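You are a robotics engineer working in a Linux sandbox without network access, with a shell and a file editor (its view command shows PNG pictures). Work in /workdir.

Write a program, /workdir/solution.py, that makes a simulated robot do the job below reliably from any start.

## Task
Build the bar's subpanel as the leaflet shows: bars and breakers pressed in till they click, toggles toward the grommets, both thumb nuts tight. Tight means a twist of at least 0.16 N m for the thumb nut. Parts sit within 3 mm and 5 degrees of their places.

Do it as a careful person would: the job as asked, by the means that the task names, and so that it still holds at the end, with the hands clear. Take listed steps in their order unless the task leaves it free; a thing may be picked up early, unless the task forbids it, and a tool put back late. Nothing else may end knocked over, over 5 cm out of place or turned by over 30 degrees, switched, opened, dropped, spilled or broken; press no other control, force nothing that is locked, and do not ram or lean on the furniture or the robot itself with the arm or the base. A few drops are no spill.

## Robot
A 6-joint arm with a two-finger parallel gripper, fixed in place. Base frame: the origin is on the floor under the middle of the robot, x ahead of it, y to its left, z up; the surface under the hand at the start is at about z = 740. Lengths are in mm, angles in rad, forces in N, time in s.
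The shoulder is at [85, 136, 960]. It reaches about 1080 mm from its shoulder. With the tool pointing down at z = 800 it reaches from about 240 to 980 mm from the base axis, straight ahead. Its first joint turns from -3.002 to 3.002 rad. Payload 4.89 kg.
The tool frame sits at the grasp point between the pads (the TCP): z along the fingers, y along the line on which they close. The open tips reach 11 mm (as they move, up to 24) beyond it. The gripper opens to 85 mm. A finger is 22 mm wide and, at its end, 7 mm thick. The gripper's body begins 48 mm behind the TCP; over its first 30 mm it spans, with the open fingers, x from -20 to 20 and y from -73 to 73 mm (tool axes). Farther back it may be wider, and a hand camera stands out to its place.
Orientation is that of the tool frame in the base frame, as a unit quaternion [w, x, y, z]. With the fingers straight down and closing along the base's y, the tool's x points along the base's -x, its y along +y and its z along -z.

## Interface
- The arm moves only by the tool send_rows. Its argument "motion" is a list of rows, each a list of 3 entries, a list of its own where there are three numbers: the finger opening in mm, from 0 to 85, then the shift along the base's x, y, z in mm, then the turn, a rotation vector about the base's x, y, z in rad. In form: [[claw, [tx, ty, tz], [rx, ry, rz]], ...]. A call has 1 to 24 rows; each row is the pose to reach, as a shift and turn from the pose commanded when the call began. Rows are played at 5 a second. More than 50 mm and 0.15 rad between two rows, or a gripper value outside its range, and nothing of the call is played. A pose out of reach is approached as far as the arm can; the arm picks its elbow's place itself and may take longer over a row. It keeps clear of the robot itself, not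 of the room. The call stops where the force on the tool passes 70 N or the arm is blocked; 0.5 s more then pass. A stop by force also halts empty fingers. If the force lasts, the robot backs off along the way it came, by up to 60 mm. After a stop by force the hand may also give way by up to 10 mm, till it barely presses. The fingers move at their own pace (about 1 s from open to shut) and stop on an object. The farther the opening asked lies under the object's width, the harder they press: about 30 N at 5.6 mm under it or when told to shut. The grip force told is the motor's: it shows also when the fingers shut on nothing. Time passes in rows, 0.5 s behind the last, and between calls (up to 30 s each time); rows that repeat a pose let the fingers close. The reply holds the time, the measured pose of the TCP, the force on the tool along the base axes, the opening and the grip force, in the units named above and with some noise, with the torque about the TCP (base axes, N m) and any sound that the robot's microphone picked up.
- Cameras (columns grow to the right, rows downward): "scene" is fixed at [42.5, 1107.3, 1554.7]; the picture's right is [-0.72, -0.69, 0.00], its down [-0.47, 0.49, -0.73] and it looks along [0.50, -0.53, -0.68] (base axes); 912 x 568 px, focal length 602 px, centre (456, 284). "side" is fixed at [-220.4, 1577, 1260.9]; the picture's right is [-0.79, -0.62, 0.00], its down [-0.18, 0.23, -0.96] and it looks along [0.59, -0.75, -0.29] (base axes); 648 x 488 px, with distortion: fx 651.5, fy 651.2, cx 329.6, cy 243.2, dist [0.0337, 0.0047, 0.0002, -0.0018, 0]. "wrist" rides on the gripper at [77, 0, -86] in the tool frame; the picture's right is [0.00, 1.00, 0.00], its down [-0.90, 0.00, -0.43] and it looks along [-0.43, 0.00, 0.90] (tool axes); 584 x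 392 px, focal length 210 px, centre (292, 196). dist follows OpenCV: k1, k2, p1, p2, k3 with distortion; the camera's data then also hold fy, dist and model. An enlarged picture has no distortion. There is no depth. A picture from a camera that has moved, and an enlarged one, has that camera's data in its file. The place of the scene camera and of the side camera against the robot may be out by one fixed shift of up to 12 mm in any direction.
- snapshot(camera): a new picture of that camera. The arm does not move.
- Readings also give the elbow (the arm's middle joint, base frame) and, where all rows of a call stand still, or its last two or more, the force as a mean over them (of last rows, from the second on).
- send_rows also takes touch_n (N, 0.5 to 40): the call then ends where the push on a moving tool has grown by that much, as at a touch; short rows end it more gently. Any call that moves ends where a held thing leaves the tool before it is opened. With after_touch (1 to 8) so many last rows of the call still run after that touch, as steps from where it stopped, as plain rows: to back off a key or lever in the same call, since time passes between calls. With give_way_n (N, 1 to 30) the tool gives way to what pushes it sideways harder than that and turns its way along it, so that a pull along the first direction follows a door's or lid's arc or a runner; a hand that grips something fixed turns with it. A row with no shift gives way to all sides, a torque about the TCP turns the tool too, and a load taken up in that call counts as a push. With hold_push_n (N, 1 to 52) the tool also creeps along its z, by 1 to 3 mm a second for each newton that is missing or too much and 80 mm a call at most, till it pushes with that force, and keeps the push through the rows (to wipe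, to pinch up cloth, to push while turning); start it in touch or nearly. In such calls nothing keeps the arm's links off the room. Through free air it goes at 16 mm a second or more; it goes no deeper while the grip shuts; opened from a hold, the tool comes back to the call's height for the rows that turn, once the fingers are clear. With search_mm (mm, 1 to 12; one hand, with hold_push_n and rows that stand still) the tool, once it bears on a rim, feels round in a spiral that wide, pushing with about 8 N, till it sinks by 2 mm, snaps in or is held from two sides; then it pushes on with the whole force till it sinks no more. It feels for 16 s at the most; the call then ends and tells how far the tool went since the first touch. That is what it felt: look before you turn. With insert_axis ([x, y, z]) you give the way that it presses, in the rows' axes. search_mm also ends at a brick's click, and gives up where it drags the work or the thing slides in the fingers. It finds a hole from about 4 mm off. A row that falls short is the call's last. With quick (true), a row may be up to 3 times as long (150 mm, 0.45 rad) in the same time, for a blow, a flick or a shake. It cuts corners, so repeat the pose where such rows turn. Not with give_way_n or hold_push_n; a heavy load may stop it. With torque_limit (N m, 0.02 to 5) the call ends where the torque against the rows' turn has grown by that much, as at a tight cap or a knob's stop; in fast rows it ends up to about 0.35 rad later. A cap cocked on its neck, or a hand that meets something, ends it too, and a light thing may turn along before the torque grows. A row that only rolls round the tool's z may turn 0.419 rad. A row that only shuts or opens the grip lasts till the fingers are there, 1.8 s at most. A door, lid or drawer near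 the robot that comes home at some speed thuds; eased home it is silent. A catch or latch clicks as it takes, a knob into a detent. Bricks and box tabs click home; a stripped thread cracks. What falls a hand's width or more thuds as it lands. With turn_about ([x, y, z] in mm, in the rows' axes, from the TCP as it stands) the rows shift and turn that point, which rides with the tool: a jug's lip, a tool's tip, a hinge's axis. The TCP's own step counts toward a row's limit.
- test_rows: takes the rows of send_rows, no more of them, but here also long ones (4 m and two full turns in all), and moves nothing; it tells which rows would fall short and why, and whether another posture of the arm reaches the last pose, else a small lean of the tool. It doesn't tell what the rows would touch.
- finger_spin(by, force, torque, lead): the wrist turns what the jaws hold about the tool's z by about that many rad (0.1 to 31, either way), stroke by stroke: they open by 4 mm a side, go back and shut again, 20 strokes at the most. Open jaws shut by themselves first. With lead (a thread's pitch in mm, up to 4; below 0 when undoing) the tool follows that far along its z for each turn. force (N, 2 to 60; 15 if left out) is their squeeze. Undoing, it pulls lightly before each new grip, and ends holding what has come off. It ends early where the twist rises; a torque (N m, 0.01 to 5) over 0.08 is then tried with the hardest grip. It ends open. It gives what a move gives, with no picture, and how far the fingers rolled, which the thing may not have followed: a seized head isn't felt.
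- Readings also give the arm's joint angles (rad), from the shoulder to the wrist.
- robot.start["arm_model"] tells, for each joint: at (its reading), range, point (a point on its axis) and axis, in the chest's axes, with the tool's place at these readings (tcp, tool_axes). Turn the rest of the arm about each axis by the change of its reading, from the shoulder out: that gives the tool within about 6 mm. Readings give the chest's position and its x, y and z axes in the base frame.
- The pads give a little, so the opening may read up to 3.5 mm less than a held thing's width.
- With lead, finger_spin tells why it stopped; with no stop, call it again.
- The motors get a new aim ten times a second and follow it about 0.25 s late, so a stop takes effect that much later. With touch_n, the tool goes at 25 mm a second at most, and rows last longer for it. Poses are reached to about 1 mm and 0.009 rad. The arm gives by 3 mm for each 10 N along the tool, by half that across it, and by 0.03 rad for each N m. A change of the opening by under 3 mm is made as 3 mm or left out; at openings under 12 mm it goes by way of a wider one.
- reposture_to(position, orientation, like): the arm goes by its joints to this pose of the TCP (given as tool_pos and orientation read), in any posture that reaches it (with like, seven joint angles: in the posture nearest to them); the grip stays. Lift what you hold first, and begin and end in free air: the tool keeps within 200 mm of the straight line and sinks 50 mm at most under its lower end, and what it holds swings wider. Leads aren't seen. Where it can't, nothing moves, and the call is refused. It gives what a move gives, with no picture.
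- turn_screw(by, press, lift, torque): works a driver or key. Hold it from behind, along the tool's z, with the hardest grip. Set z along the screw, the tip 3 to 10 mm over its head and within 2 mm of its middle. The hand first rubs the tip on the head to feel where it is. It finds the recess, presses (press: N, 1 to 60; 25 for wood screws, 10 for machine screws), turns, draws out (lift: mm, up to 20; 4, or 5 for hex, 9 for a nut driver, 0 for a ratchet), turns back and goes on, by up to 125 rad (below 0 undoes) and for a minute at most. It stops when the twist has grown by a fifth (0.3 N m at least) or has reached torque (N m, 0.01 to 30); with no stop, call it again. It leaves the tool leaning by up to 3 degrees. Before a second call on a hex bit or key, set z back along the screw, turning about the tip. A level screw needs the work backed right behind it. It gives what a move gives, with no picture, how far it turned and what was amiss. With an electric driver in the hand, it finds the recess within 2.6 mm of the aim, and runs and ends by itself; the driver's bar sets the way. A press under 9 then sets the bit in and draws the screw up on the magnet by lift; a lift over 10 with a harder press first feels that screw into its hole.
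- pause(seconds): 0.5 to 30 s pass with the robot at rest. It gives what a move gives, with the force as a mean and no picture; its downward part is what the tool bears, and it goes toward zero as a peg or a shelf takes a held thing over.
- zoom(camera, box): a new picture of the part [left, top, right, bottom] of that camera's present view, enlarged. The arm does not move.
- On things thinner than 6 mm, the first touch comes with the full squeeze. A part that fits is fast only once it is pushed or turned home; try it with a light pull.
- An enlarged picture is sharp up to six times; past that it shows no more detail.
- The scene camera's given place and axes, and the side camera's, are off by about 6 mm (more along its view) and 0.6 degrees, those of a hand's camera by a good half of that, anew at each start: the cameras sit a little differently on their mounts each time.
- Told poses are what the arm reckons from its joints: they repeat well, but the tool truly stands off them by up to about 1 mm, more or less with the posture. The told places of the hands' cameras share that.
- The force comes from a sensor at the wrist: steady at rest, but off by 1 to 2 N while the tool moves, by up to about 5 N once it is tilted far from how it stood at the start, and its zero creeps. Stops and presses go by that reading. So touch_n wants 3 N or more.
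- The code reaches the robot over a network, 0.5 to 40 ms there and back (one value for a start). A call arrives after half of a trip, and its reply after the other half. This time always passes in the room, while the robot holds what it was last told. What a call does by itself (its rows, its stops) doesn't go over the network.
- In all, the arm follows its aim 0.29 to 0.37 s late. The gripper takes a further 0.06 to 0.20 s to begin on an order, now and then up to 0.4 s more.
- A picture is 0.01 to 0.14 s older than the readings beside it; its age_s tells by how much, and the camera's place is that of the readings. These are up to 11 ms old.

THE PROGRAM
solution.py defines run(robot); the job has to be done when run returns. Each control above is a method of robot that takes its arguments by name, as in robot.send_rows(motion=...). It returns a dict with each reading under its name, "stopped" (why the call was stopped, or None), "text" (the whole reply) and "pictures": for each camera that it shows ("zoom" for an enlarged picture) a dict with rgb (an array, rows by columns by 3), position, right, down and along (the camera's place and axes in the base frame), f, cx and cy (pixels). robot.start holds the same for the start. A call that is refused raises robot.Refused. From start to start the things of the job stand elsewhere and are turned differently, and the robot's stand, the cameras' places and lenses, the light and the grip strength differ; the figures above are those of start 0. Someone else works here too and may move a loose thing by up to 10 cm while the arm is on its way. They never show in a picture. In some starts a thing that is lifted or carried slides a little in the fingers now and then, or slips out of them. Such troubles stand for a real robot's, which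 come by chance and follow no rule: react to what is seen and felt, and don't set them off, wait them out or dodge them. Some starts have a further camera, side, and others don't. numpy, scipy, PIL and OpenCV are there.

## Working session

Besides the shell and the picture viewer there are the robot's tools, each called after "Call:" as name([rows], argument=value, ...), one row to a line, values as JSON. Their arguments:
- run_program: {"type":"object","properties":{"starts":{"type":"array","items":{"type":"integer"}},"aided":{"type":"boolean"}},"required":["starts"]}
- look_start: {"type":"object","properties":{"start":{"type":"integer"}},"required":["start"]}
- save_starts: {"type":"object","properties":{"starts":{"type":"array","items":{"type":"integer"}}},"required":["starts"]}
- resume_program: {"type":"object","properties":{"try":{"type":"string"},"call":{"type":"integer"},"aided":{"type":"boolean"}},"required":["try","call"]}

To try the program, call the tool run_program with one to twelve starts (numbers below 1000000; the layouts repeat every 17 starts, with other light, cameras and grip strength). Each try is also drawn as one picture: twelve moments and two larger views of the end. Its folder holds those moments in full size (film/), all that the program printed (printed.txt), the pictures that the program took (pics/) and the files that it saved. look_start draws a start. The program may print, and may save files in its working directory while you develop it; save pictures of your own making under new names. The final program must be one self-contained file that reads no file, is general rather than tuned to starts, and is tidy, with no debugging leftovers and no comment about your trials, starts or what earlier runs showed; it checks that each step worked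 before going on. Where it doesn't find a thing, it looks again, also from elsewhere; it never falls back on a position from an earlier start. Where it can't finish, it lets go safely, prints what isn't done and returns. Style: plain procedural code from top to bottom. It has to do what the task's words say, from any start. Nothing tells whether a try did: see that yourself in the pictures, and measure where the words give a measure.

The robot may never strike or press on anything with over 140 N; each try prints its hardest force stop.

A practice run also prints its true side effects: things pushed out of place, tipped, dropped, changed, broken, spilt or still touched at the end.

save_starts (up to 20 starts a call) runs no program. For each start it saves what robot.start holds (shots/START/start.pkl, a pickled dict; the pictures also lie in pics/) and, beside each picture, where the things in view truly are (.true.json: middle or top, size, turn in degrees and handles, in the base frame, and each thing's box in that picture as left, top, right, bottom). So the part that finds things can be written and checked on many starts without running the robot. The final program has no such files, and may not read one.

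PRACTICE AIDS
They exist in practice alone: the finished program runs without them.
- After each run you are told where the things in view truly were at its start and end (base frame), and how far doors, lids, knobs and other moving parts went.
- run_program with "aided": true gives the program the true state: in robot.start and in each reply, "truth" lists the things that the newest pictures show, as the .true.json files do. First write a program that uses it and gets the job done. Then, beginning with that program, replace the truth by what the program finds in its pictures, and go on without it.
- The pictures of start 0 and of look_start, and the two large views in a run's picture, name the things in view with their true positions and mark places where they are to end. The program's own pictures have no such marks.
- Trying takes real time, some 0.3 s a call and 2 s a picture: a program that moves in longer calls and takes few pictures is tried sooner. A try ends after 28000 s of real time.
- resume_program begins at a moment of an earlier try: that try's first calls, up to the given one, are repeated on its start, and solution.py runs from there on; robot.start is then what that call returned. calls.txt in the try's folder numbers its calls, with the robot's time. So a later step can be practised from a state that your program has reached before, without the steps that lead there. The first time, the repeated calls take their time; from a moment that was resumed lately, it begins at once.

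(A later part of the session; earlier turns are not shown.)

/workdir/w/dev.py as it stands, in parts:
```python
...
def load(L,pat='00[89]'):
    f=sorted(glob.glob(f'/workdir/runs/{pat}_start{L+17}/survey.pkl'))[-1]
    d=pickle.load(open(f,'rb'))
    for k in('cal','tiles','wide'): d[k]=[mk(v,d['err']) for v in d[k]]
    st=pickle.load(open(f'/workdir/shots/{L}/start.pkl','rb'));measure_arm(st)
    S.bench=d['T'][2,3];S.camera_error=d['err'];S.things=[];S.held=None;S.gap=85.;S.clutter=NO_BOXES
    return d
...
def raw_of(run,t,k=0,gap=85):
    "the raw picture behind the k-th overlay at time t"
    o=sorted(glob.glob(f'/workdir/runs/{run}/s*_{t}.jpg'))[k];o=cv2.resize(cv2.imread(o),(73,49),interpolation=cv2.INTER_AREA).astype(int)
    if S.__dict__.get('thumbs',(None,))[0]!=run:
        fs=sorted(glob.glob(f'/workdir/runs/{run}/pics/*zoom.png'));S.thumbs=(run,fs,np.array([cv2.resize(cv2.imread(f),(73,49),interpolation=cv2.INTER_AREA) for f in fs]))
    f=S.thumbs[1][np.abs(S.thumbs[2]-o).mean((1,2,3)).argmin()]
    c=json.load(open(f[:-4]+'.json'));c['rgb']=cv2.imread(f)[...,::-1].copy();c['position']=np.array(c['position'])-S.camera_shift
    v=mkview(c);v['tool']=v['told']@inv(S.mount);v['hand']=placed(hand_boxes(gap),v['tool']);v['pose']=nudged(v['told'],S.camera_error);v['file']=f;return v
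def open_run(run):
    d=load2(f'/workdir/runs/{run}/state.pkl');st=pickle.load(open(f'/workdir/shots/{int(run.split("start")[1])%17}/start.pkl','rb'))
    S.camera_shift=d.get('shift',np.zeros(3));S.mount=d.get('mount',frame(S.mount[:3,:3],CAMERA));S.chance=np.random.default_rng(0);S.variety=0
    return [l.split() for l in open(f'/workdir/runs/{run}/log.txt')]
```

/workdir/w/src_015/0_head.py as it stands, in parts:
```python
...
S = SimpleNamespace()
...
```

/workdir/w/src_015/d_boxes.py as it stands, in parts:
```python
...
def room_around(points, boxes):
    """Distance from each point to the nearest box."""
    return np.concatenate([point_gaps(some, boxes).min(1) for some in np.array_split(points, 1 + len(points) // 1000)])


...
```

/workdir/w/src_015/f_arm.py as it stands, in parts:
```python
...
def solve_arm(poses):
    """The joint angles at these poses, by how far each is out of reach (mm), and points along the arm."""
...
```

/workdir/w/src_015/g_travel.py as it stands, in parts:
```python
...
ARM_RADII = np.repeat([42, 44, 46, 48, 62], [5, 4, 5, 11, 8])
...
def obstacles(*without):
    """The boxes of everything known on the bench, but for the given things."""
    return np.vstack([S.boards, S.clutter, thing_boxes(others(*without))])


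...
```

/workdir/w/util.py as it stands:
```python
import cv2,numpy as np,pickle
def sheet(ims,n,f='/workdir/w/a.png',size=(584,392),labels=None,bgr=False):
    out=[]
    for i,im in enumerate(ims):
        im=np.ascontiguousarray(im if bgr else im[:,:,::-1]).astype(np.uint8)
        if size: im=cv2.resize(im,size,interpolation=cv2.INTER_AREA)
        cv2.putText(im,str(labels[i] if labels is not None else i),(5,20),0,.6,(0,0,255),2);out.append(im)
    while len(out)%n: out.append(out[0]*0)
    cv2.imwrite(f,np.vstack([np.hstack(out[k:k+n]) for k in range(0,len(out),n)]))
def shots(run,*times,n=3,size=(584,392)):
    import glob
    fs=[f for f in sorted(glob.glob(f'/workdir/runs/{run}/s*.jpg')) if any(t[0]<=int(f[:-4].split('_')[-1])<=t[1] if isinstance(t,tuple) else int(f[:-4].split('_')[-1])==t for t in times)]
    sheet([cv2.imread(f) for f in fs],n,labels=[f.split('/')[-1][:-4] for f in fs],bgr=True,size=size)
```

```bash
cd /workdir && cat src/m_fit.py src/i_parts.py
```

```text
# ---------------------------------------------------------------- putting parts in their places

FEELING = [(0, 0)] + [(r, a + 30 * (r > 2)) for r, step in ((1.1, 60), (2.2, 36)) for a in range(0, 360, step)]
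TWIST = 0.24


def measure_box(view, *without):
    """The enclosure's pose as the hand's camera sees it from here; the arm's reckoning differs a little with its posture."""
    blockers = np.vstack([blockers_of(S.box, S.held, *without), grown(placed(load_boxes(), S.tool), 1)])
    T, quality, visible = fit([view], "enclosure", S.box["pose"], [2.5, 1.6, 1.1, 0.8], (1, 1, 0.5, 0.05, 0.05, 0.15), blockers)
    say("box", quality, visible, step_of(S.box["pose"], T, S.box["pose"][:3, :3], np.zeros(3)))  #D
    shot(view, ("enclosure", T))  #D
    return T if quality > 0.45 and visible > 0.03 and np.linalg.norm(T[:3, 3] - S.box["pose"][:3, 3]) < 3 else S.box["pose"]


def aim(move):
    """The tool pose at which the held part, as it now sits in the fingers, is at its place."""
    view = look([held_middle(), apply(S.box["pose"], move["place"][:3, 3])], np.clip(KINDS[S.held["kind"]]["radius"] + 15, 55, 110))
    measure_held(view)
    home = measure_box(view) @ move["place"] @ inv(S.held["in hand"])
    if room_for(home[None], np.array([move["width"] + 2]), obstacles(S.held))[0] < -1.5:
        raise Trouble("the " + S.held["kind"] + " has shifted too far in the fingers")
    return home


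def bring_over(move):
    """Brings the held part to just over its place, and gives the tool pose at which it is home."""
    kind = KINDS[move["thing"]["kind"]]
    travel(raised(S.box["pose"] @ move["place"] @ inv(S.held["in hand"]), kind["hover"]))
    home = aim(move)
    slide(raised(home, kind["hover"]))
    if feel_down(shifted(home, kind["entry"] * UP), 6, 5):
        raise Trouble("the " + move["thing"]["kind"] + " met something over its place")
    home = aim(move)
    settle(shifted(home, kind["entry"] * UP), 0.25)
    return home


def feel_in(move, home):
    """Lowers the held part till it has found its way in, and gives the tool pose at which it is home.

    One that stops too high has slid in the fingers or landed on a rim; from a rim it is lifted and tried a little to the side.
    """
    kind = KINDS[S.held["kind"]]

    def high():
        return ((S.tool - home) @ S.held["in hand"])[2, 3] > kind["seat"]

    for radius, angle in FEELING:
        target = shifted(home, radius * rot("z", angle)[0])
        if radius:
            rise = S.tool[2, 3] - home[2, 3] + 2.5
            follow([raised(S.tool, 2.5), shifted(target, rise * UP)])
        feel_down(shifted(target, -1.5 * UP), 4, 1)
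        trace("feel", home)  #D
        if high():
            home = aim(move)
        if high() and kind["push"] > 5:
            push(9)
            push(1.5)
            trace("nudge", home)  #D
        if not high():
            return home
    raise Trouble("the " + S.held["kind"] + " does not go in")


def put_in(move):
    """Puts the held part in its place, pushes it home as far as the grip allows, lets go and looks at it."""
    thing, kind = move["thing"], KINDS[move["thing"]["kind"]]
    S.spot = apply(S.box["pose"], move["place"][:3, 3])
    home = feel_in(move, bring_over(move))
    if kind["push"] > 5:
        for force in (kind["push"] / 2, kind["push"], kind["push"]):
            if not S.clicked:
                push(force)
                trace("push", home)  #D
        push(1.5)
        trace("eased", home)  #D
    release(move["width"] + 6)
    thing["pose"] = S.box["pose"] @ move["place"] @ frame(None, max(0, S.tool[2, 3] - home[2, 3]) * UP)
    draw_back(55)
    inspect(thing)


def inspect(thing):
    """Measures, from where the hand is, how a part sits in the enclosure."""
    view = look(middle_of(thing), np.clip(KINDS[thing["kind"]]["radius"] + 20, 70, 130))
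    to_box = S.box["pose"] @ inv(measure_box(view))
    T, quality, _ = max((fit([view], thing["kind"], shifted(inv(to_box) @ thing["pose"], z * UP), [3, 2, 1.3, 0.9], (3, 3, 5, 3, 3, 3),
                             blockers_of(thing)) for z in (0, -4, 4)), key=lambda f: f[1])
    shot(view, (thing["kind"], T))  #D
    say("inspect", thing["kind"], quality, apply(inv(S.box["pose"]), (to_box @ T)[:3, 3]), np.degrees(np.arccos(T[2, 2])))  #D
    if quality < 0.55:
        raise Trouble("the " + thing["kind"] + " is not seen in its place")
    thing["pose"] = to_box @ T


def misfit(thing, place):
    """How far a part is beside its place and above it (mm), and turned out of it (degrees)."""
    T, alike = inv(S.box["pose"]) @ thing["pose"], KINDS[thing["kind"]]["alike"]
    turns = [heading(T[:3, 0])] if alike > 2 else (0, 180)[:alike]
    return np.linalg.norm(T[:2, 3] - place[:2]), T[2, 3] - place[2], min(angle_between(T, rot("z", a)) for a in turns)


def sits_in(thing, place):
    beside, above, turned = misfit(thing, place)
    return beside < 3.5 and -4 < above < KINDS[thing["kind"]]["seat"] + 1.5 and turned < 9 and thing.get("refusals", 0) < 2


def pressing_pose(thing):
    """The tool pose in which the lowest edge of the shut finger tips is on the part's spot, with room to push it down."""
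    point, roll = apply(thing["pose"], KINDS[thing["kind"]]["spot"]), solve_arm(S.tool)[0][5]
    tools, merits = [], []
    for turn in range(0, 360, 45):
        for axis, lean in [("y", 0)] + [(axis, s * lean) for axis in "xy" for s in (-1, 1) for lean in (4, 8, 13, 20, 28)]:
            R = S.box["pose"][:3, :3] @ rot("z", turn) @ rot(axis, lean) @ DOWN
            edge = -np.sign(np.round(R[2, :2], 2)) * [11, 7]
            tools.append(frame(R, point - R @ [*edge, tip_reach(0)]))
            merits.append(-abs(lean) / 10 - abs(solve_arm(tools[-1])[0][5] - roll) / 20 - 0.1 * (turn % 90 > 0))
    tools, shut = np.array(tools), np.zeros(len(tools))
    room = np.minimum(room_for(frame(None, 3 * UP) @ tools, shut, obstacles()) + 3,
                      room_for(frame(None, -3 * UP) @ tools, shut, obstacles(thing), (0, 14)))
    merits = ease(tools, room, 1.5) + merits
    if merits.max() == -np.inf:
        raise Trouble("there is no room to press the " + thing["kind"])
    say("pressing", room[merits.argmax()], np.degrees(np.arccos(-tools[merits.argmax()][2, 2])))  #D
    return tools[merits.argmax()]


def press(thing):
    """Presses the part home with the tips of the shut fingers."""
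    target = pressing_pose(thing)
    travel(raised(target, 38), 0)
    settle(raised(target, 38), 0.6)
    feel_down(shifted(target, 3 * UP), 5, 5) or feel_down(shifted(target, -4 * UP), 4, 1)
    trace("tips", target)  #D
    for force in (18, 32, 48) if KINDS[thing["kind"]]["clicks"] else (15,):
        if not S.clicked:
            push(force)
            trace("press", target)  #D
    push(1.5)
    draw_back(50)
    set_gap(70)
    inspect(thing)


def straddle(thing, place):
    """Sets the open fingers round a thumb nut's head, as upright as the arm's reach allows."""
    head = apply(S.box["pose"], [*place[:2], place[2] + max(0, misfit(thing, place)[1]) + 22])
    roll = np.array(np.clip(solve_arm(S.tool)[0][5], -2, 2))
    for lean in np.arange(0, 12, 0.5):
        z = rot("z", outward(head)) @ rot("y", -lean) @ -UP
        target = tool_poses(head + 5.5 * UP + z * (3.5 - 0.3 * lean - tip_reach(24)), z, roll)
        if reachable(np.array([target, shifted(target, -8 * UP)]), 1).all():
            break
    travel(raised(target, 30), 38)
    if feel_down(target, 5, 4):
        raise Trouble("the fingers met something beside the thumb nut")
    settle(target, 0.4)
    say("straddle lean", lean); S.target = target  #D


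def spin(by):
    """Turns what is between the fingers; tells whether it took the full twist."""
    reply = note(S.robot.finger_spin(by=by, force=15, torque=TWIST, lead=np.sign(by)))
    S.gap = reply["finger_gap"]
    say("spin", by, S.tool[:3, 3] - S.target[:3, 3], "rolled", reply.get("fingers rolled"), reply.get("strokes"), "F", S.force, "M", reply["moment"], "gap", S.gap, reply["stopped"])  #D
    return "rose to the torque" in str(reply["stopped"])


def run_down():
    """Spins the thumb nut down its thread, with the hand kept over it; tells whether it took the twist twice running."""
    over = S.tool
    for _ in range(5):
        if spin(12.5):
            return spin(1.5)
        over = shifted(over, -S.reply.get("fingers rolled", 0) / (2 * np.pi) * UP)
        set_gap(38)
        settle(over, 0.6)
    return False


def tighten(thing, place):
    """Tightens a thumb nut; one that binds on the way is backed off and started again."""
    bound = False
    for _ in range(4):
        if not sits_in(thing, place):
            raise Trouble("the thumb nut has left its stud")
        straddle(thing, place)
        start = S.tool
        if bound:
            spin(-5.0)
        bound = run_down()
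        thing["pose"] = shifted(thing["pose"], min(0, S.tool[2, 3] - start[2, 3]) * UP)
        set_gap(38)
        draw_back(40)
        inspect(thing)
        if bound and misfit(thing, place)[1] < 2.5:
            return
    raise Trouble("the thumb nut does not run down")


def secure(thing, place):
    """Presses or tightens a part that sits in its place, and makes sure that it is home."""
    kind = KINDS[thing["kind"]]
    S.spot = middle_of(thing)
    thing["refusals"] = thing.get("refusals", 0) + 1
    if thing["kind"] == "thumb nut":
        tighten(thing, place)
    elif (not S.clicked if kind["clicks"] else misfit(thing, place)[1] > 1.5) and kind["spot"]:
        press(thing)
    beside, above, turned = misfit(thing, place)
    say("SECURE", thing["kind"], beside, above, turned, S.clicked)  #D
    if kind["clicks"] and not S.clicked:
        raise Trouble("the " + thing["kind"] + " did not click")
    if not kind["clicks"] and (beside > 2.5 or above > 2.5 or turned > 4):
        raise Trouble("the " + thing["kind"] + " does not sit home")
    thing["placed"] = True
    if kind["clicks"]:
        solids = kind["solids"] + [*place, 0, 0, 0, 0, 0]
        KINDS["enclosure"].update(solids=np.vstack([KINDS["enclosure"]["solids"], solids]), looks={})
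        S.things = others(thing)
# ---------------------------------------------------------------- finding the parts

SURE, LIKELY = 0.58, 0.44


def best_views(views, point, radius, blockers, count):
    """The views that show a ring round the point most fully and most nearly from above."""
    ring = point + radius * np.array([rot("z", a)[0] for a in range(0, 360, 45)] + [0 * UP])
    merits = [np.mean(in_picture(v, project(v, ring)) & ~hidden(v, ring, blockers)) ** 3
              * unit(v["pose"][:3, 3] - point)[2] ** 2 * np.sqrt(v["f"] / np.linalg.norm(v["pose"][:3, 3] - point)) for v in views]
    return [views[k] for k in np.argsort(merits)[::-1][:count] if merits[k] > 0.4 * max(merits) > 0]


def identify(views, name, spot, reach, blockers, rests):
    """The likeliest pose of the kind near a spot on the bench, as a thing; None if nothing there is like it."""
    kind = KINDS[name]
    views = best_views(views, spot + 20 * UP, (1.1 if name == "cover" else 0.7) * kind["radius"], blockers, 2)
    rough = search(views[:1], name, spot, reach, rests, blockers=blockers) if views else []
    fine = [refine(views, name, T, blockers) for score, T in rough[:3] if score > max(0.2, 0.85 * rough[0][0])]
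    return max((dict(kind=name, pose=T, quality=quality, placed=False) for T, quality in fine),
               key=lambda t: t["quality"], default=None)


def overlaps(thing, boxes):
    return least_gaps(thing["pose"][None], boxes_of(KINDS[thing["kind"]]["solids"], frame()), boxes, 0)[0] < -4


def sightings(views, name, count, blockers, rests):
    """The things of the kind that show in the views, best first; the search ends once count of them are sure."""
    kind = KINDS[name]
    spots = []
    for view in views:
        if name == "cover" or view["f"] > 1.2 * S.lens["f"]:
            centre = on_level(view, np.array(view["rgb"].shape[1::-1]) / 2, S.bench)
            spots += likely_spots(view, name, ground_grid(centre, 300, 2), grown(blockers, 2))
    found, tried = [], []
    for _, spot in sorted(spots, key=lambda s: -s[0]):
        if len(tried) > 10 + 3 * count or sum(t["quality"] > SURE for t in found) >= count:
            break
        if any(np.linalg.norm(spot - other) < min(30, 0.6 * kind["radius"]) for other in tried):
            continue
        tried.append(spot)
        thing = identify(views, name, spot, 110 if name == "cover" else 0.75 * kind["radius"], blockers, rests)
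        if thing and thing["quality"] > 0.3 and not overlaps(thing, blockers):
            rivals = [t for t in found if overlaps(thing, thing_boxes([t]))]
            if all(t["quality"] < thing["quality"] for t in rivals):
                found = [t for t in found if not any(t is rival for rival in rivals)] + [thing]
    return sorted(found, key=lambda t: -t["quality"])


def yellowness(views, thing):
    """How much more yellow than the bench a thing's middle looks; this tells brass from silver."""
    points = apply(thing["pose"], KINDS[thing["kind"]]["middle"] + square(3, 1.5) + [15, 0, 0])
    shares = []
    for view in best_views(views, middle_of(thing), 30, blockers_of(thing), 5):
        colour = sample(view["rgb"], project(view, points)).mean(0) / np.percentile(view["rgb"], 85, axis=(0, 1))
        shares.append(1 - colour[2] / colour[0])
    return np.mean(shares or [0])


# ---------------------------------------------------------------- finding what else stands on the bench


def depth_points(view, partners):
    """Points on the view's edges, each at the height at which the partner views agree with it best."""
    def reduced(v):
        lens = np.array([[v["f"], 0, v["centre"][0] - 0.25], [0, v["f"], v["centre"][1] - 0.25], [0, 0, 1.5]]) / 1.5
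        return cv2.resize(v["tone"].mean(2), None, fx=1 / 1.5, fy=1 / 1.5, interpolation=cv2.INTER_AREA), lens

    def local_mean(image):
        return cv2.blur(image, (5, 5))

    grey, lens = reduced(view)
    mean = local_mean(grey)
    spread = local_mean(grey * grey) - mean * mean
    eye, to_ray = view["pose"][:3, 3], view["pose"][:3, :3] @ np.linalg.inv(lens)
    drops = 1 / np.linspace(1 / (eye[2] - S.bench - 290), 1 / (eye[2] + 20), 150)
    v, u = np.nonzero(cv2.Canny((grey * 250).astype(np.uint8), 20, 50))
    votes = np.zeros((len(drops), len(u)), np.float32)
    for partner in partners:
        image, other_lens = reduced(partner)
        for k, drop in enumerate(drops):
            warp = other_lens @ partner["pose"][:3, :3].T @ (drop * to_ray - np.outer(eye - partner["pose"][:3, 3], to_ray[2]))
            seen = cv2.warpPerspective(image, warp, grey.shape[::-1], flags=cv2.INTER_LINEAR | cv2.WARP_INVERSE_MAP)
            level = local_mean(seen)
            agreement = 2 * (local_mean(seen * grey) - level * mean) / (local_mean(seen * seen) - level * level + spread + 2e-5)
            votes[k] += cv2.blur(np.maximum(agreement * (np.abs(level - mean) < 0.15), 0) ** 2, (3, 3))[v, u]
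    best = votes.argmax(0)
    rival = np.where(np.abs(np.arange(len(drops))[:, None] - best) > 8, votes, 0).max(0)
    rays = np.column_stack([u, v, np.ones(len(u))]) @ to_ray.T
    points = eye - rays * (drops[best] / rays[:, 2])[:, None]
    points = points[(votes.max(0) > np.maximum(1.4, rival + 0.3)) & (rays[:, 2] < -0.3)]
    points = points[(points[:, 2] > S.bench + 9) & (points[:, 2] < S.bench + 285)]
    return points[~hidden(view, points, grown(view["hand"], 3))]


def find_boards(points):
    """The boxes of the leaflets that lean on their stands, from the points that lie on them."""
    boards, lean = [NO_BOXES], np.tan(np.radians(27))
    normals = np.array([rot("z", a)[:2, 1] for a in range(360)])
    while True:
        tall = points[points[:, 2] > S.bench + 80]
        feet = (tall[:, :2] @ normal - (tall[:, 2] - S.bench) * lean for normal in normals)
        votes = np.array([np.histogram(foot, 1000, (-2000, 2000))[0] for foot in feet])
        votes = ndimage.uniform_filter1d(votes * 3.0, 3, axis=1)
        turn, cell = np.unravel_index(votes.argmax(), votes.shape)
        if votes.max() < 200:
            return np.vstack(boards)
        T = frame(rot("z", turn), [*(normals[turn] * (cell * 4 - 1998)), S.bench])
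        local = apply(inv(T), points)
        along = np.sort(local[(np.abs(local[:, 1] - local[:, 2] * lean) < 7) & (local[:, 2] > 60), 0])
        first = (np.searchsorted(along, along + 425) - np.arange(len(along))).argmax()
        low, high = np.percentile(along[(along >= along[first]) & (along < along[first] + 425)], [0.5, 99.5])
        # What was not seen of its width is most likely at the end that is far from the work.
        work = apply(inv(T), S.box["pose"][:3, 3])[0]
        span = [end + s * np.clip(420 - (high - low), 5, 70 if s * (end - work) > 0 else 25) for s, end in ((-1, low), (1, high))]
        boards += [boxes_of([block(span, (0, 299), (-40, 2), NOTHING)], T @ frame(rot("x", 63))),
                   boxes_of([block(span, (100, 200), (0, 170), NOTHING)], T)]
        points = points[room_around(points, np.vstack(boards)) > 18]


def columns(points):
    """Boxes that stand on the bench and reach up to the points, wherever these make up a body of some size."""
    cells, cell_of, counts = np.unique(np.floor(points[:, :2] / 10).astype(int), axis=0, return_inverse=True, return_counts=True)
    solids, taken = [], []
    for k in np.flatnonzero(counts >= 6):
        inside = points[cell_of.ravel() == k]
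        top = np.sort(inside[:, 2])[-3]
        if (inside[:, 2] > top - 12).sum() >= 6:
            solids.append(block(*np.percentile(inside[:, :2], [10, 90], axis=0).T + [-1.5, 1.5], (S.bench, top + 2), NOTHING))
            taken.append(cells[k] - cells.min(0))
    if not solids:
        return NO_BOXES
    solids, at = np.array(solids), tuple(np.transpose(taken))
    grid = np.zeros(np.ptp(cells, axis=0) + 1, bool)
    grid[at] = True
    body = ndimage.label(grid, np.ones((3, 3)))[0][at]
    return boxes_of(solids[np.bincount(body, solids[:, 5] > 15)[body] >= 8], frame())
```

```bash
cd /workdir && cat src/h_survey.py src/j_overview.py; cat w/dbg.py w/dev.py w/t18.py w/sum.sh w/ed.py; ls runs; grep -rn "forearm" runs/016*53*/*.txt | cut -c1-600 | head
```

```text
# ---------------------------------------------------------------- finding the enclosure


def ground_grid(centre, reach, step):
    points = square(reach, step)
    side = int(round(np.sqrt(len(points))))
    return points.reshape(side, side, 3) + [centre[0], centre[1], S.bench]


def strip_poses(view, centre):
    """The likeliest poses of the enclosure, told by its long copper strip on the black platform."""
    ground = ground_grid(centre, 600, 4)
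    pixels = project(view, ground + 12 * UP)
    copper, dark = painted(view, COPPER, pixels), painted(view, BLACK, pixels)
    found = []
    for a in range(0, 360, 4):
        x, y, _ = (square(100, 4) @ rot("z", a)).T.reshape(3, 51, 51)
        score = 1.0
        for image, low, high in ((copper, 11, 29), (dark, -34, 6), (dark, 33, 45)):
            band = (np.abs(x) < 86) & (y > low) & (y < high)
            score = score * cv2.filter2D(image, -1, band / band.sum())
        found.append((score.max(), frame(rot("z", a), ground.reshape(-1, 3)[score.argmax()])))
    peaks = [f for k, f in enumerate(found) if f[0] >= max(found[k - 1][0], found[(k + 1) % len(found)][0])]
    return [T for score, T in sorted(peaks, key=lambda f: -f[0])[:4] if score > 0.1]


def match_lengthwise(view, poses):
    """The enclosure's best pose along the length of these; its row of like stabs makes several look right."""
    return max((refine([view], "enclosure", T @ frame(None, [x, 0, 0]), height=5) for T in poses for x in range(-72, 73, 12)),
               key=lambda f: f[1])


def find_enclosure():
    """Looks down from high up, first where the scene camera points and then all round."""
    scene = S.robot.start["pictures"]["scene"]
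    hint = scene["position"] + scene["along"] * (S.bench - scene["position"][2]) / scene["along"][2]
    for turn in (0, 25, -25, 60, -60, 100, -100):
        facing = outward(hint) + turn
        target = np.array([*(S.base + rot("z", facing) @ [740, 0, 0])[:2], S.bench])
        if not go_look(target, 560, [facing]):
            continue
        for rough in strip_poses(look(target, 400), target):
            close = look(rough[:3, 3], 190)
            found = search([close], "enclosure", rough[:3, 3], 70, KINDS["enclosure"]["usual"], 4)
            T, quality = match_lengthwise(close, [P for _, P in found])
            say("enclosure", quality)  #D
            if quality > 0.45:
                return T
    raise Trouble("the enclosure was not found")


def calibrate(views, T):
    """Finds the hand camera's error on its mount, together with the enclosure's pose, from views of it."""
    kind = KINDS["enclosure"]
    prior = np.diag(1 / np.array([20, 20, 1, 0.002, 0.002, 0.1, 3, 3, 3, 0.005, 0.005, 0.005]) ** 2)
    T = frame(rot("z", heading(T[:3, 0])), [*T[:2, 3], S.bench])
    state = np.concatenate([np.zeros(6), S.camera_error])

    def errors_at(x, seen):
        return np.concatenate([edge_errors(dict(v, pose=nudged(v["told"], x[6:])), nudged(T, x[:6]), t) for v, t in seen])

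    # Each view is first matched by itself, since together they disagree by the camera's error.
    singles = [refine([v], "enclosure", search_near([v], "enclosure", T, 12), height=4)[0] for v in views]
    for window in (1.0, 1.5, 1.0, 0.7):
        seen = [(v, terms) for v, P in zip(views, singles) for terms in [edge_terms(v, kind, P, window, NO_BOXES)] if terms]
        terms = [np.concatenate([t[k] for _, t in seen]) for k in range(5)]
        for width in (10, 3, 1.5, window, window):
            errors = errors_at(state, seen)
            J = np.array([errors_at(state + d, seen) - errors for d in 1e-5 * np.eye(12)]).T / 1e-5
            weights = edge_weights(terms, errors, width) / 10
            state = state - np.linalg.solve(J.T @ (J * weights[:, None]) + prior, J.T @ (weights * errors) + prior @ state)
        S.camera_error = state[6:]
        singles = [nudged(T, state[:6])] * len(views)
        for v in views:
            v["pose"] = nudged(v["told"], S.camera_error)
    return singles[0]


def search_near(views, name, T, reach, blockers=NO_BOXES):
    """The best pose within reach of T that is turned as T is."""
    step = max(1.5, reach / 6)
    shifts = square(reach, step)
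    scores = np.mean([likeness(v, name, [T], shifts, step, blockers) for v in views], 0)
    return shifted(T, shifts[scores.argmax()])
# ---------------------------------------------------------------- the first look round

NEAR_TILES = [(x, -170) for x in range(-400, 401, 200)] + [(x, 50) for x in range(400, -401, -200)]
FAR_TILES = [(-600, 50), (-600, -170), (-300, -390), (0, -390), (300, -390), (600, -170), (600, 50), (400, 270), (-400, 270)]


def begin(robot):
    S.robot, S.clicked = robot, False
    note(robot.start)
    measure_arm(robot.start)
    S.gap, S.held, S.things, S.bench, S.camera_error = 85.0, None, [], 740.0, np.zeros(6)
    S.camera_shift = robot.start["pictures"]["wrist"]["position"] - apply(S.tool, CAMERA)
    S.lens = make_view(robot.start["pictures"]["wrist"])
    S.mount = inv(S.tool) @ S.lens["pose"]
    # Till the bench has been surveyed, the hand keeps out of the whole layer in which things may stand.
    layer = [block((330, 1500), 1500, (0, 275), NOTHING)]
    S.clutter = np.vstack([boxes_of(layer, frame(rot("z", a), [*S.base[:2], S.bench])) for a in range(0, 360, 45)])
    S.boards, S.chance, S.variety = NO_BOXES, np.random.default_rng(0), 0.0


def survey_enclosure():
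    slide(raised(S.tool, max(0, S.bench + 380 - S.tool[2, 3])), 45)
    T = find_enclosure()
    middle, views = apply(T, [0, 0, 30]), []
    for turn, distance, slants in ((0, 410, (13, 26, 40)), (-110, 410, (13, 2, -10, -22)), (110, 410, (13, 2, -10, -22)),
                                   (0, 470, (42, 50))):
        if go_look(middle, distance, [outward(middle) + turn, outward(middle) + 0.7 * turn], slants):
            views.append(look(middle, 135))
    if not views:
        raise Trouble("the enclosure could not be seen from close by")
    S.box = dict(kind="enclosure", pose=calibrate(views, match_lengthwise(views[0], [T])[0]), placed=True)
    S.things, S.bench = [S.box], S.box["pose"][2, 3]
    return views


def calibrate_closely(views):
    """Betters the camera's calibration by views from close over the enclosure, between which only the last joint turns."""
    middle = apply(S.box["pose"], [0, -15, 30])
    for T in tool_poses(np.tile(middle + 95 * UP, (3, 1)), np.tile(-UP, (3, 1)), np.array([-2.0, 0.0, 2.0])):
        way = reachable(T, 2) and clearance([T], S.gap, obstacles())[0] > 12 and route(S.tool, T, S.gap, obstacles())
        if way and arrives(way):
            views.append(look(middle, 110))
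    old, before = S.box["pose"], S.camera_error  #D
    S.box["pose"] = calibrate(views, S.box["pose"])
    S.bench = S.box["pose"][2, 3]
    say("closely", len(views), step_of(old, S.box["pose"], np.eye(3), np.zeros(3)), before * [1, 1, 1, 57, 57, 57], S.camera_error * [1, 1, 1, 57, 57, 57])  #D


def look_over(spot):
    """From high above a spot: an enlarged and a whole picture, and whole ones from two places close by."""
    if not any(go_look(spot, distance, [outward(spot)]) for distance in (440, 520, 620)):
        return []
    views, start = [look(spot, 170), look()], S.tool
    for aside in ([0, 60, 0], [-60, 0, 0]):
        T = pulled_in(shifted(start, rot("z", outward(spot)) @ aside))
        if reachable(T) and clearance([T], S.gap, obstacles())[0] > 5:
            slide(T, 45)
            views.append(look())
    return views


def closer_look(thing):
    """Looks at a doubtful thing from right above and fits it anew."""
    middle = middle_of(thing)
    if any(go_look(middle, distance, [outward(middle)]) for distance in (400, 480, 600)):
        kind = KINDS[thing["kind"]]
        again = identify([look(middle, 1.2 * kind["radius"] + 20)], thing["kind"], np.array([*middle[:2], S.bench]),
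                         10 + kind["radius"] / 4, blockers_of(thing), kind["usual"] + kind["unusual"])
        say("closer", thing["kind"], thing["quality"], again and again["quality"])  #D
        thing.update(again or dict(quality=0))


def find_parts(views):
    """Adds the parts that are still missing, as far as the views show them; tells whether all are there."""
    for name, kind in KINDS.items():
        missing = sum(step[0] == name for step in STEPS) - sum(t["kind"] == name for t in others(S.box))
        if missing > 0:
            found = sightings(views, name, missing, blockers_of(), kind["usual"])[:missing + 2]
            if sum(t["quality"] > SURE for t in found) < missing:
                for thing in found:
                    if thing["quality"] <= SURE:
                        closer_look(thing)
            for thing in sorted(found, key=lambda t: -t["quality"])[:missing]:
                if thing["quality"] > LIKELY and not overlaps(thing, blockers_of()):
                    S.things.append(thing)
            say("found", name, [t["quality"] for t in found])  #D
    return len(S.things) == len(STEPS) + 1


def survey():
    """Finds the enclosure, the parts, what else stands about, and the stretch of bench that is sure to be there."""
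    enclosure_views = survey_enclosure()
    views, points = [], np.zeros((0, 3))
    for tiles in (NEAR_TILES, FAR_TILES, NEAR_TILES):
        groups = [group for x, y in tiles for group in [look_over(apply(S.box["pose"], [x, y, 0]))] if group]
        S.groups = groups  #D
        views += [view for group in groups for view in group[:2]]
        for group in groups:
            nearest = sorted((g[1] for g in groups), key=lambda v: np.linalg.norm(v["pose"][:3, 3] - group[1]["pose"][:3, 3]))
            points = np.vstack([points, depth_points(group[1], group[2:] + nearest[1:4])])
        S.boards = find_boards(points)
        if find_parts(views):
            break
    else:
        raise Trouble("not all parts were found")
    bars = sorted((t for t in S.things if t["kind"] == "bar"), key=lambda t: yellowness(views, t))
    S.things = others(*bars) + bars
    cover = next(t for t in S.things if t["kind"] == "cover")
    hulls = [boxes_of([block(115, 80, (-20, 110), NOTHING)], t["pose"]) for t in (S.box, cover)]
    for boxes, margin in ((np.vstack([S.boards] + hulls), 18), (thing_boxes(S.things), 8)):
        points = points[room_around(points, boxes) > margin]
    S.clutter = np.vstack([columns(points), boxes_of([block(100, 75, (-12, -2), NOTHING)], cover["pose"])])
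    corners = apply(S.box["pose"], [[x, y, 0] for x in (-115, 115) for y in (-80, 80)])
    S.free_bench = cv2.convexHull(np.array([middle_of(t) for t in S.things] + list(corners), np.float32)[:, :2].copy())
    calibrate_closely(enclosure_views)
import pickle, time
T0 = time.time()


def say(*words):
    def short(w):
        if isinstance(w, (np.ndarray, list, tuple)): return "(" + " ".join(short(x) for x in w) + ")"
        return f"{w:.2f}".rstrip("0").rstrip(".") if isinstance(w, (float, np.floating)) else str(w)
    with open("log.txt", "a") as f: print(f"{S.reply['t']:.0f}s", *map(short, words), file=f)


def step_of(A, B, axes, middle):
    return np.round(np.concatenate([axes.T @ (apply(B, middle) - apply(A, middle)), np.degrees(axes.T @ turn_of(B[:3, :3] @ A[:3, :3].T))]), 1)


SHOTS = [0]


def shot(view, *fits):
    im = view["rgb"].copy()
    for name, T in fits:
        if T is None: continue
        sc = view["f"] / np.linalg.norm(view["pose"][:3, 3] - T[:3, 3])
        P = seen_edges(KINDS[name]["solids"], apply(inv(T), view["pose"][:3, 3]), T[2, :3], 7 / sc)[0]
        for u in project(view, apply(T, P)):
            if abs(u).max() < 5000: cv2.circle(im, tuple(np.round(u * 16).astype(int).tolist()), 10, (0, 255, 0), -1, cv2.LINE_AA, 4)
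    SHOTS[0] += 1
    cv2.imwrite(f"s{SHOTS[0]:03d}_{S.reply['t']:.0f}.jpg", im[..., ::-1])


def save_state(name="state.pkl"):
    pickle.dump(dict(things=S.things, boards=S.boards, clutter=S.clutter, hull=S.free_bench, err=S.camera_error, gap=S.gap, shift=S.camera_shift, mount=S.mount), open(name, "wb"))


def trace(tag, home):
    r = S.reply
    say(tag, "dz", S.tool[2, 3] - home[2, 3], "dxy", S.tool[:2, 3] - home[:2, 3], "F", S.force, "gap", r["finger_gap"], str(r["stopped"])[:42])
import sys,glob,json,time,pickle,re,os
sys.path.insert(0,'/workdir/w')
from util import *
for f in sorted(glob.glob('/workdir/src/*.py')): exec(compile(open(f).read(),f,'exec'))
np.set_printoptions(precision=2,suppress=True,linewidth=160)
S.clicked=False;S.camera_shift=np.zeros(3)
def mkview(c):
    tone=cv2.GaussianBlur(np.sqrt(c['rgb'].astype(np.float32)/255+.02),(0,0),.8)
    R=np.stack([c['right'],c['down'],c['along']],1);u,s,vt=np.linalg.svd(R)
    T=frame(u@vt,c['position'])
    return dict(pose=T,told=T,f=c['f'],centre=np.array([c['cx'],c['cy']])-.5,tone=tone,rgb=c['rgb'],hand=NO_BOXES)
def draw(v,name,T,col=(0,255,0),im=None,step=None):
    im=v['rgb'].copy() if im is None else im
    sc=v['f']/np.linalg.norm(v['pose'][:3,3]-T[:3,3])
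    P=seen_edges(KINDS[name]['solids'],apply(inv(T),v['pose'][:3,3]),T[2,:3],step or 4/sc)[0]
    for u in project(v,apply(T,P)):
        if abs(u).max()<5000: cv2.circle(im,tuple(np.round(u*16).astype(int).tolist()),6,col,-1,cv2.LINE_AA,4)
    return im
def truth(i):
    T={}
    for f in glob.glob(f'/workdir/shots/{i%17}/pics/*.true.json'):
        for t in json.load(open(f))['things']: T[(t['name'],tuple(t['centre']))]=t
    return list(T.values())
def mk(v,err): return dict(v,pose=nudged(v['told'],err),tone=cv2.GaussianBlur(np.sqrt(v['rgb'].astype(np.float32)/255+.02),(0,0),.8))
def load(L,pat='00[89]'):
    f=sorted(glob.glob(f'/workdir/runs/{pat}_start{L+17}/survey.pkl'))[-1]
    d=pickle.load(open(f,'rb'))
    for k in('cal','tiles','wide'): d[k]=[mk(v,d['err']) for v in d[k]]
    st=pickle.load(open(f'/workdir/shots/{L}/start.pkl','rb'));measure_arm(st)
    S.bench=d['T'][2,3];S.camera_error=d['err'];S.things=[];S.held=None;S.gap=85.;S.clutter=NO_BOXES
    return d
def load2(f):
    d=pickle.load(open(f,'rb'));L=int(re.findall(r'start(\d+)',f)[-1])%17
    st=pickle.load(open(f'/workdir/shots/{L}/start.pkl','rb'));measure_arm(st)
    if 'groups' in d: d['groups']=[[mk(v,d['err']) for v in g] for g in d['groups']]
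    S.things=d['things'];S.box=S.things[0];S.bench=S.box['pose'][2,3];S.boards=d['boards'];S.clutter=d['clutter'];S.free_bench=d['hull'];S.camera_error=d['err'];S.held=None;S.gap=85.
    S.lens=mkview(st['pictures']['wrist']);note(st);S.mount=inv(S.tool)@S.lens['pose']
    return d
CORN=np.array([[a,b,c] for a in(-1,1) for b in(-1,1) for c in(-1,1)])
def topmap(extra=(),x=(-480,800),y=(-280,340),sc=.75):
    B=inv(S.box['pose']);im=np.full((int((y[1]-y[0])*sc),int((x[1]-x[0])*sc),3),255,np.uint8)
    def px(p): q=apply(B,p);return np.stack([(q[...,0]-x[0])*sc,(y[1]-q[...,1])*sc],-1).astype(np.int32)
    def put(boxes,line=None):
        for b in boxes[np.argsort(2*boxes[:,2]-lowest(boxes))]:
            c=b[:3]+(CORN*b[3:6])@b[6:].reshape(3,3).T;h=c[:,2].max()-S.bench
            col=cv2.applyColorMap(np.uint8([[np.sqrt(np.clip(h/290,0,1))*255]]),cv2.COLORMAP_TURBO)[0,0,::-1].tolist()
            H=cv2.convexHull(px(c))
            if line: cv2.polylines(im,[H],True,line)
            else: cv2.fillConvexPoly(im,H,col)
    put(S.boards,(255,0,0));put(thing_boxes(S.things),(90,90,90));put(S.clutter)
    for e in extra: put(e,(255,0,255))
    cv2.polylines(im,[px(np.column_stack([S.free_bench[:,0],np.full(len(S.free_bench),740)]))],True,(0,160,0))
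    cv2.circle(im,tuple(px(S.base).tolist()),8,(0,0,0),-1)
    return im
def pic(f,gap=85):
    c=json.load(open(f[:-4]+'.json'));c['rgb']=cv2.imread(f)[...,::-1].copy()
    v=mkview(c);v['tool']=v['told']@inv(S.mount);v['hand']=placed(hand_boxes(gap),v['tool']);v['pose']=nudged(v['told'],S.camera_error);return v
def fresh(L):
    st=pickle.load(open(f'/workdir/shots/{L%17}/start.pkl','rb'));measure_arm(st);note(st)
    S.camera_error=np.zeros(6);S.lens=mkview(st['pictures']['wrist']);S.mount=inv(S.tool)@S.lens['pose'];S.bench=740.;S.things=[];S.held=None;S.gap=85.;S.clutter=NO_BOXES;S.boards=NO_BOXES
    S.chance=np.random.default_rng(0);S.variety=0
def say(*w): print(*[np.round(x,2) if isinstance(x,(float,np.ndarray,np.floating)) else x for x in w])
def shot(*a): pass
import resource,atexit
def rss(): return resource.getrusage(resource.RUSAGE_SELF).ru_maxrss//1024
atexit.register(lambda:print('peak MB',rss(),'cpu',round(time.process_time())))
def raw_of(run,t,k=0,gap=85):
    "the raw picture behind the k-th overlay at time t"
    o=sorted(glob.glob(f'/workdir/runs/{run}/s*_{t}.jpg'))[k];o=cv2.resize(cv2.imread(o),(73,49),interpolation=cv2.INTER_AREA).astype(int)
    if S.__dict__.get('thumbs',(None,))[0]!=run:
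        fs=sorted(glob.glob(f'/workdir/runs/{run}/pics/*zoom.png'));S.thumbs=(run,fs,np.array([cv2.resize(cv2.imread(f),(73,49),interpolation=cv2.INTER_AREA) for f in fs]))
    f=S.thumbs[1][np.abs(S.thumbs[2]-o).mean((1,2,3)).argmin()]
    c=json.load(open(f[:-4]+'.json'));c['rgb']=cv2.imread(f)[...,::-1].copy();c['position']=np.array(c['position'])-S.camera_shift
    v=mkview(c);v['tool']=v['told']@inv(S.mount);v['hand']=placed(hand_boxes(gap),v['tool']);v['pose']=nudged(v['told'],S.camera_error);v['file']=f;return v
def open_run(run):
    d=load2(f'/workdir/runs/{run}/state.pkl');st=pickle.load(open(f'/workdir/shots/{int(run.split("start")[1])%17}/start.pkl','rb'))
    S.camera_shift=d.get('shift',np.zeros(3));S.mount=d.get('mount',frame(S.mount[:3,:3],CAMERA));S.chance=np.random.default_rng(0);S.variety=0
    return [l.split() for l in open(f'/workdir/runs/{run}/log.txt')]
from dev import *
L=open_run('016_start66');S.things=[t for t in S.things if t is not [x for x in S.things if x['kind']=='bar'][0]]
V=[raw_of('016_start66',236,k,0) for k in range(3)];B=blockers_of();name='bar';kind=KINDS[name]
def volume(views,name,centre,reach,height,step):
    kind=KINDS[name]
    shifts=np.vstack([square(reach,step)+z*UP for z in np.arange(-height,height+1,step)])
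    poses=[frame(rot('z',a)@R,centre)@frame(None,-kind['middle']) for R in tilts() for a in range(0,360,15)]
    sc=np.prod([likeness(v,name,poses,shifts,step) for v in views],0)**(1/len(views))
    best=sc.max(1);return [(best[k],shifted(poses[k],shifts[sc[k].argmax()])) for k in np.argsort(-best)[:14]]
t0=time.time()
H=volume(V,name,np.array([973,37.6,765.]),12,24,4);print(time.time()-t0)
R=[]
for s,T in H:
    T1=climb(V,name,T,4,B);T2,q=refine(V,name,T1,B,6,10);R.append((q,T2))
    say(s,apply(T,kind['middle']),T[2,:3],'->',q,apply(T2,kind['middle']),T2[2,:3])
print(time.time()-t0)
T=max(R,key=lambda r:r[0])[1];print(apply(inv(S.box['pose']),apply(T,kind['middle'])))
ims=[]
for v in V:
    u=project(v,apply(T,kind['middle'])).astype(int);ims+=[im[u[1]-60:u[1]+60,u[0]-60:u[0]+60] for im in (v['rgb'],draw(v,name,T))]
sheet(ims,6,size=(280,280))
#!/bin/bash
# summary of a run's logs
for d in /workdir/runs/$1_start*; do echo "== $(basename $d)"; grep -E "${2:-TROUBLE|seek|after slip|NOT ARR|END|closer}" $d/log.txt | sed 's/stopped in row//; s/the held thing left the tool.*/left/; s/slipped out of the fingers/SLIP/' | cut -c1-${3:-170}; done
def sub(f,a,b):
    f='/workdir/src/'+[g for g in __import__('os').listdir('/workdir/src') if g.startswith(f+'_')][0]
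    s=open(f).read(); assert s.count(a)==1,(f,a,s.count(a))
    open(f,'w').write(s.replace(a,b))
def swap(f,name,new):
    import re
    f='/workdir/src/'+[g for g in __import__('os').listdir('/workdir/src') if g.startswith(f+'_')][0]
    s=open(f).read(); m=re.search(r'^def '+name+r'\(.*?(?=\n\n\n|\n*\Z)',s,re.S|re.M); assert m,(f,name)
    out=s[:m.start()]+new.strip('\n')+s[m.end():]
    open(f,'w').write(out.replace('\n\n\n\n\n\n','\n\n\n').rstrip('\n')+'\n')
002_start0
003_start0
004_start0
005_start0
006_start0
006_start15
007_start0
007_start15
008_start18
008_start19
008_start20
008_start21
008_start22
008_start23
008_start24
008_start25
008_start26
008_start27
008_start28
008_start29
009_start17
009_start30
009_start31
009_start32
009_start33
010_start21
010_start29
010_start30
010_start32
010_start33
011_start24
012_start20
012_start24
012_start27
013_start20
013_start21
013_start22
013_start26
013_start27
013_start29
013_start30
013_start32
014_start27
015_start34
015_start36
015_start38
015_start39
015_start43
015_start46
015_start48
015_start49
016_start52
016_start53
016_start55
016_start57
016_start59
016_start60
016_start62
016_start66
runs/016_start53/log.txt:19:181s TROUBLE the bar met something before it reached the bench (640.3 -445 774.2) (-14.52 -169.62 33.95) gap 54 stopped in row 14: the arm was blocked (forearm 
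```

```bash
cd /workdir && ls runs/016_start53 | head -20; sed -n 1,30p runs/016_start53/log.txt | cut -c1-220; grep -n -B3 -A3 "blocked" runs/016_start53/calls.txt | cut -c1-400 | head -30; grep -rl "blocked" runs/*/calls.txt runs/*/log.txt runs/*/printed.txt 2>/dev/null
```

```text
calls.txt
film
film.png
log.txt
pics
printed.txt
s001_125.jpg
s002_142.jpg
s003_157.jpg
s004_172.jpg
s005_190.jpg
s006_241.jpg
s007_260.jpg
s008_274.jpg
s009_290.jpg
s010_290.jpg
s011_293.jpg
s012_293.jpg
s013_312.jpg
s014_312.jpg
4s enclosure 0.55
75s found red breaker (0.8 0.74)
75s found blue breaker (0.82 0.79)
75s found yellow breaker (0.68)
75s found grommet (0.78 0.67)
75s found cover (0.66)
75s found main breaker (0.74)
75s found thumb nut (0.66 0.61 0.45)
75s found bar (0.66 0.63)
116s closely 7 (-0 0 0.2 -0 0 0) (-0.26 -0.1 0.6 -0.13 -0.08 -0.04) (0.15 -1.24 0.51 -0.28 -0.13 -0.07)
125s take bar 53.6 0.78 (-0.9 -0.6 0 0.1 0 0) lean 0.32 
135s shut 54 25.7 (0.36 -0.25 0.26)
142s held 1 (-0.1 -0.3 -0.2 -0 0.6 -0.2)
150s down True -1.32 (0.2 0.1 1.4) 54
157s take bar 53.6 0.78 (-0.3 -0 -0 0 0 -0.2) lean 45.09 
165s shut 54 25.4 (-0.45 0.02 1.77)
172s held 0.94 (0.5 0 2 0 5.6 -0)
181s down True 8.32 (0.6 -1.1 0.6) 54
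181s TROUBLE the bar met something before it reached the bench (640.3 -445 774.2) (-14.52 -169.62 33.95) gap 54 stopped in row 14: the arm was blocked (forearm 
190s held 0.99 (-0.8 -0.6 -0.7 0 -1.5 0)
198s down True -0.55 (-0.4 -0.4 1.8) 54
226s recheck grommet 0.83
226s recheck grommet 0.8
226s recheck thumb nut 0.66
226s recheck thumb nut 0.69
241s take bar 53.6 0.8 (-0.1 0.5 -0.1 -0 0 0.1) lean 44.89 
251s shut 54 26.2 (-0.62 -0.12 1.34)
260s held 0.95 (-0.4 -0.5 1.6 -0 4.9 -0)
267s down False -0.61 (0.8 -1.4 0.9) 54
274s take bar 53.6 0.78 (-1 0.2 -0.1 0 0.1 -0.1) lean 0.32 
runs/016_start53/log.txt
```

```bash
cd /workdir && head -5 runs/016_start53/calls.txt | cut -c1-300; awk '{ if ($0 ~ / 1(7[0-9]|8[0-9])\.[0-9]/) print }' runs/016_start53/calls.txt | cut -c1-300 | head -20; ls runs/016_start53/film
```

```text
1 1.3 s send_rows
2 4.5 s send_rows
3 4.6 s zoom
4 6.2 s zoom
5 11.2 s send_rows
117 172.5 s send_rows
118 172.5 s zoom
119 173.6 s send_rows
120 177.0 s send_rows
121 180.6 s send_rows
122 182.6 s send_rows
123 187.9 s send_rows
00_0s.png
01_38s.png
02_111s.png
03_168s.png
04_264s.png
05_366s.png
06_565s.png
07_783s.png
08_970s.png
09_1147s.png
10_1489s.png
11_1705s.png
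```

```bash
cd /workdir/w && cat > t19.py <<'E'
from dev import *
L=open_run('016_start53')
for t in (172,190,260):
    v=raw_of('016_start53',t,0,54);T=v['tool'];print(v['file'],T[:3,3],T[:3,2])
    if t==172: T=T.copy();T[:3,3]=[640.3,-445,774.2]
    j,b,sp=solve_arm(T);print('joints',j,b)
    print(np.column_stack([sp,ARM_RADII,room_around(sp,obstacles())-ARM_RADII])) if t==172 else 0
print(S.limits)
st=pickle.load(open('/workdir/shots/2/start.pkl','rb'));print(st['arm_model'])
E
python3 t19.py
```

```text
/workdir/runs/016_start53/pics/138_zoom.png [ 638.85 -445.49  836.91] [ 0.46 -0.55 -0.7 ]
joints [-0.83  0.87  1.87  3.53  1.61  0.02] -332.3030870060526
[[ 576.55 -368.51  872.61   42.     78.91]
 [ 562.09 -351.17  894.93   42.    105.45]
 [ 547.64 -333.83  917.24   42.    132.7 ]
 [ 533.18 -316.49  939.55   42.    161.17]
 [ 518.73 -299.14  961.87   42.    181.31]
 [ 530.11 -312.8   944.29   44.    165.34]
 [ 511.07 -292.12  915.88   44.    144.82]
 [ 492.02 -271.43  887.46   44.    127.93]
 [ 472.97 -250.75  859.05   44.    119.29]
 [ 482.5  -261.1   873.27   46.    120.48]
 [ 454.16 -287.2   873.27   46.     89.73]
 [ 425.81 -313.29  873.27   46.     64.01]
 [ 397.47 -339.39  873.27   46.     47.36]
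 [ 369.13 -365.49  873.27   46.     39.6 ]
 [ 383.91 -351.88  873.27   48.     39.67]
 [ 373.52 -340.58  909.34   48.     77.66]
 [ 363.12 -329.29  945.41   48.    116.22]
 [ 352.72 -318.    981.48   48.    155.03]
 [ 342.32 -306.71 1017.56   48.    193.97]
 [ 331.93 -295.42 1053.63   48.    232.97]
 [ 321.53 -284.13 1089.7    48.    272.03]
 [ 311.13 -272.84 1125.77   48.    311.12]
 [ 300.73 -261.54 1161.85   48.    350.23]
 [ 290.34 -250.25 1197.92   48.    389.36]
 [ 279.94 -238.96 1233.99   48.    428.5 ]
 [ 378.53 -148.18 1233.99   62.    438.04]
 [ 347.09 -114.04 1194.85   62.    422.43]
 [ 315.66  -79.91 1155.71   62.    414.11]
 [ 284.22  -45.77 1116.57   62.    413.46]
 [ 252.79  -11.63 1077.42   62.    420.51]
 [ 221.35   22.51 1038.28   62.    428.42]
 [ 189.92   56.64  999.14   62.    439.23]
 [ 158.49   90.78  960.     62.    456.97]]
/workdir/runs/016_start53/pics/147_zoom.png [ 365.87 -662.94  839.92] [-0.21 -0.59 -0.78]
joints [-1.18  0.72  1.73  2.99  2.01 -2.53] -284.0563789112517
/workdir/runs/016_start53/pics/182_zoom.png [ 635.27 -450.63  837.18] [ 0.61 -0.36 -0.71]
joints [-0.95  0.71  1.91  3.36  1.28 -0.32] -343.18284001399917
[[-2.87  2.87]
 [-1.56  1.85]
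 [ 0.12  2.76]
 [-1.05  4.66]
 [ 0.45  2.69]
 [-2.95  2.95]]
{'at': [-1.05086, -0.05131, 0.0, 1.95913, 1.90747, 1.56888, -1.04947], 'range': [[-2.96706, 2.96706], [-1.65806, 1.95477], [0.0, 0.0], [0.03491, 2.86234], [-1.15192, 4.76475], [-2.96706, 2.96706], [-3.05433, 3.05433]], 'point': [[60.0, 0.0, 0.0], [179.8, 68.6, 0.0], [179.8, 68.6, 0.0], [55.2, 22.4, 424.4], [239.0, -298.7, 294.8], [349.3, -235.6, 294.8], [399.1, -322.2, 194.8]], 'axis': [[0.0, 0.0, 1.0], [0.8678, 0.4968, 0.0], [0.0, 0.0, 0.0], [0.8678, 0.4968, 0.0], [-0.8678, -0.4968, 0.0], [-0.4968, 0.8678, 0.0003], [0.0015, 0.0012, -1.0]], 'slides': [False, False, False, False, False, False, False], 'tcp': [399.3, -322.1, 52.8], 'tool_axes': [[-1.0, 0.0013, -0.0015], [0.0013, 1.0, 0.0012], [0.0015, 0.0012, -1.0]]}
peak MB 121 cpu 2
```

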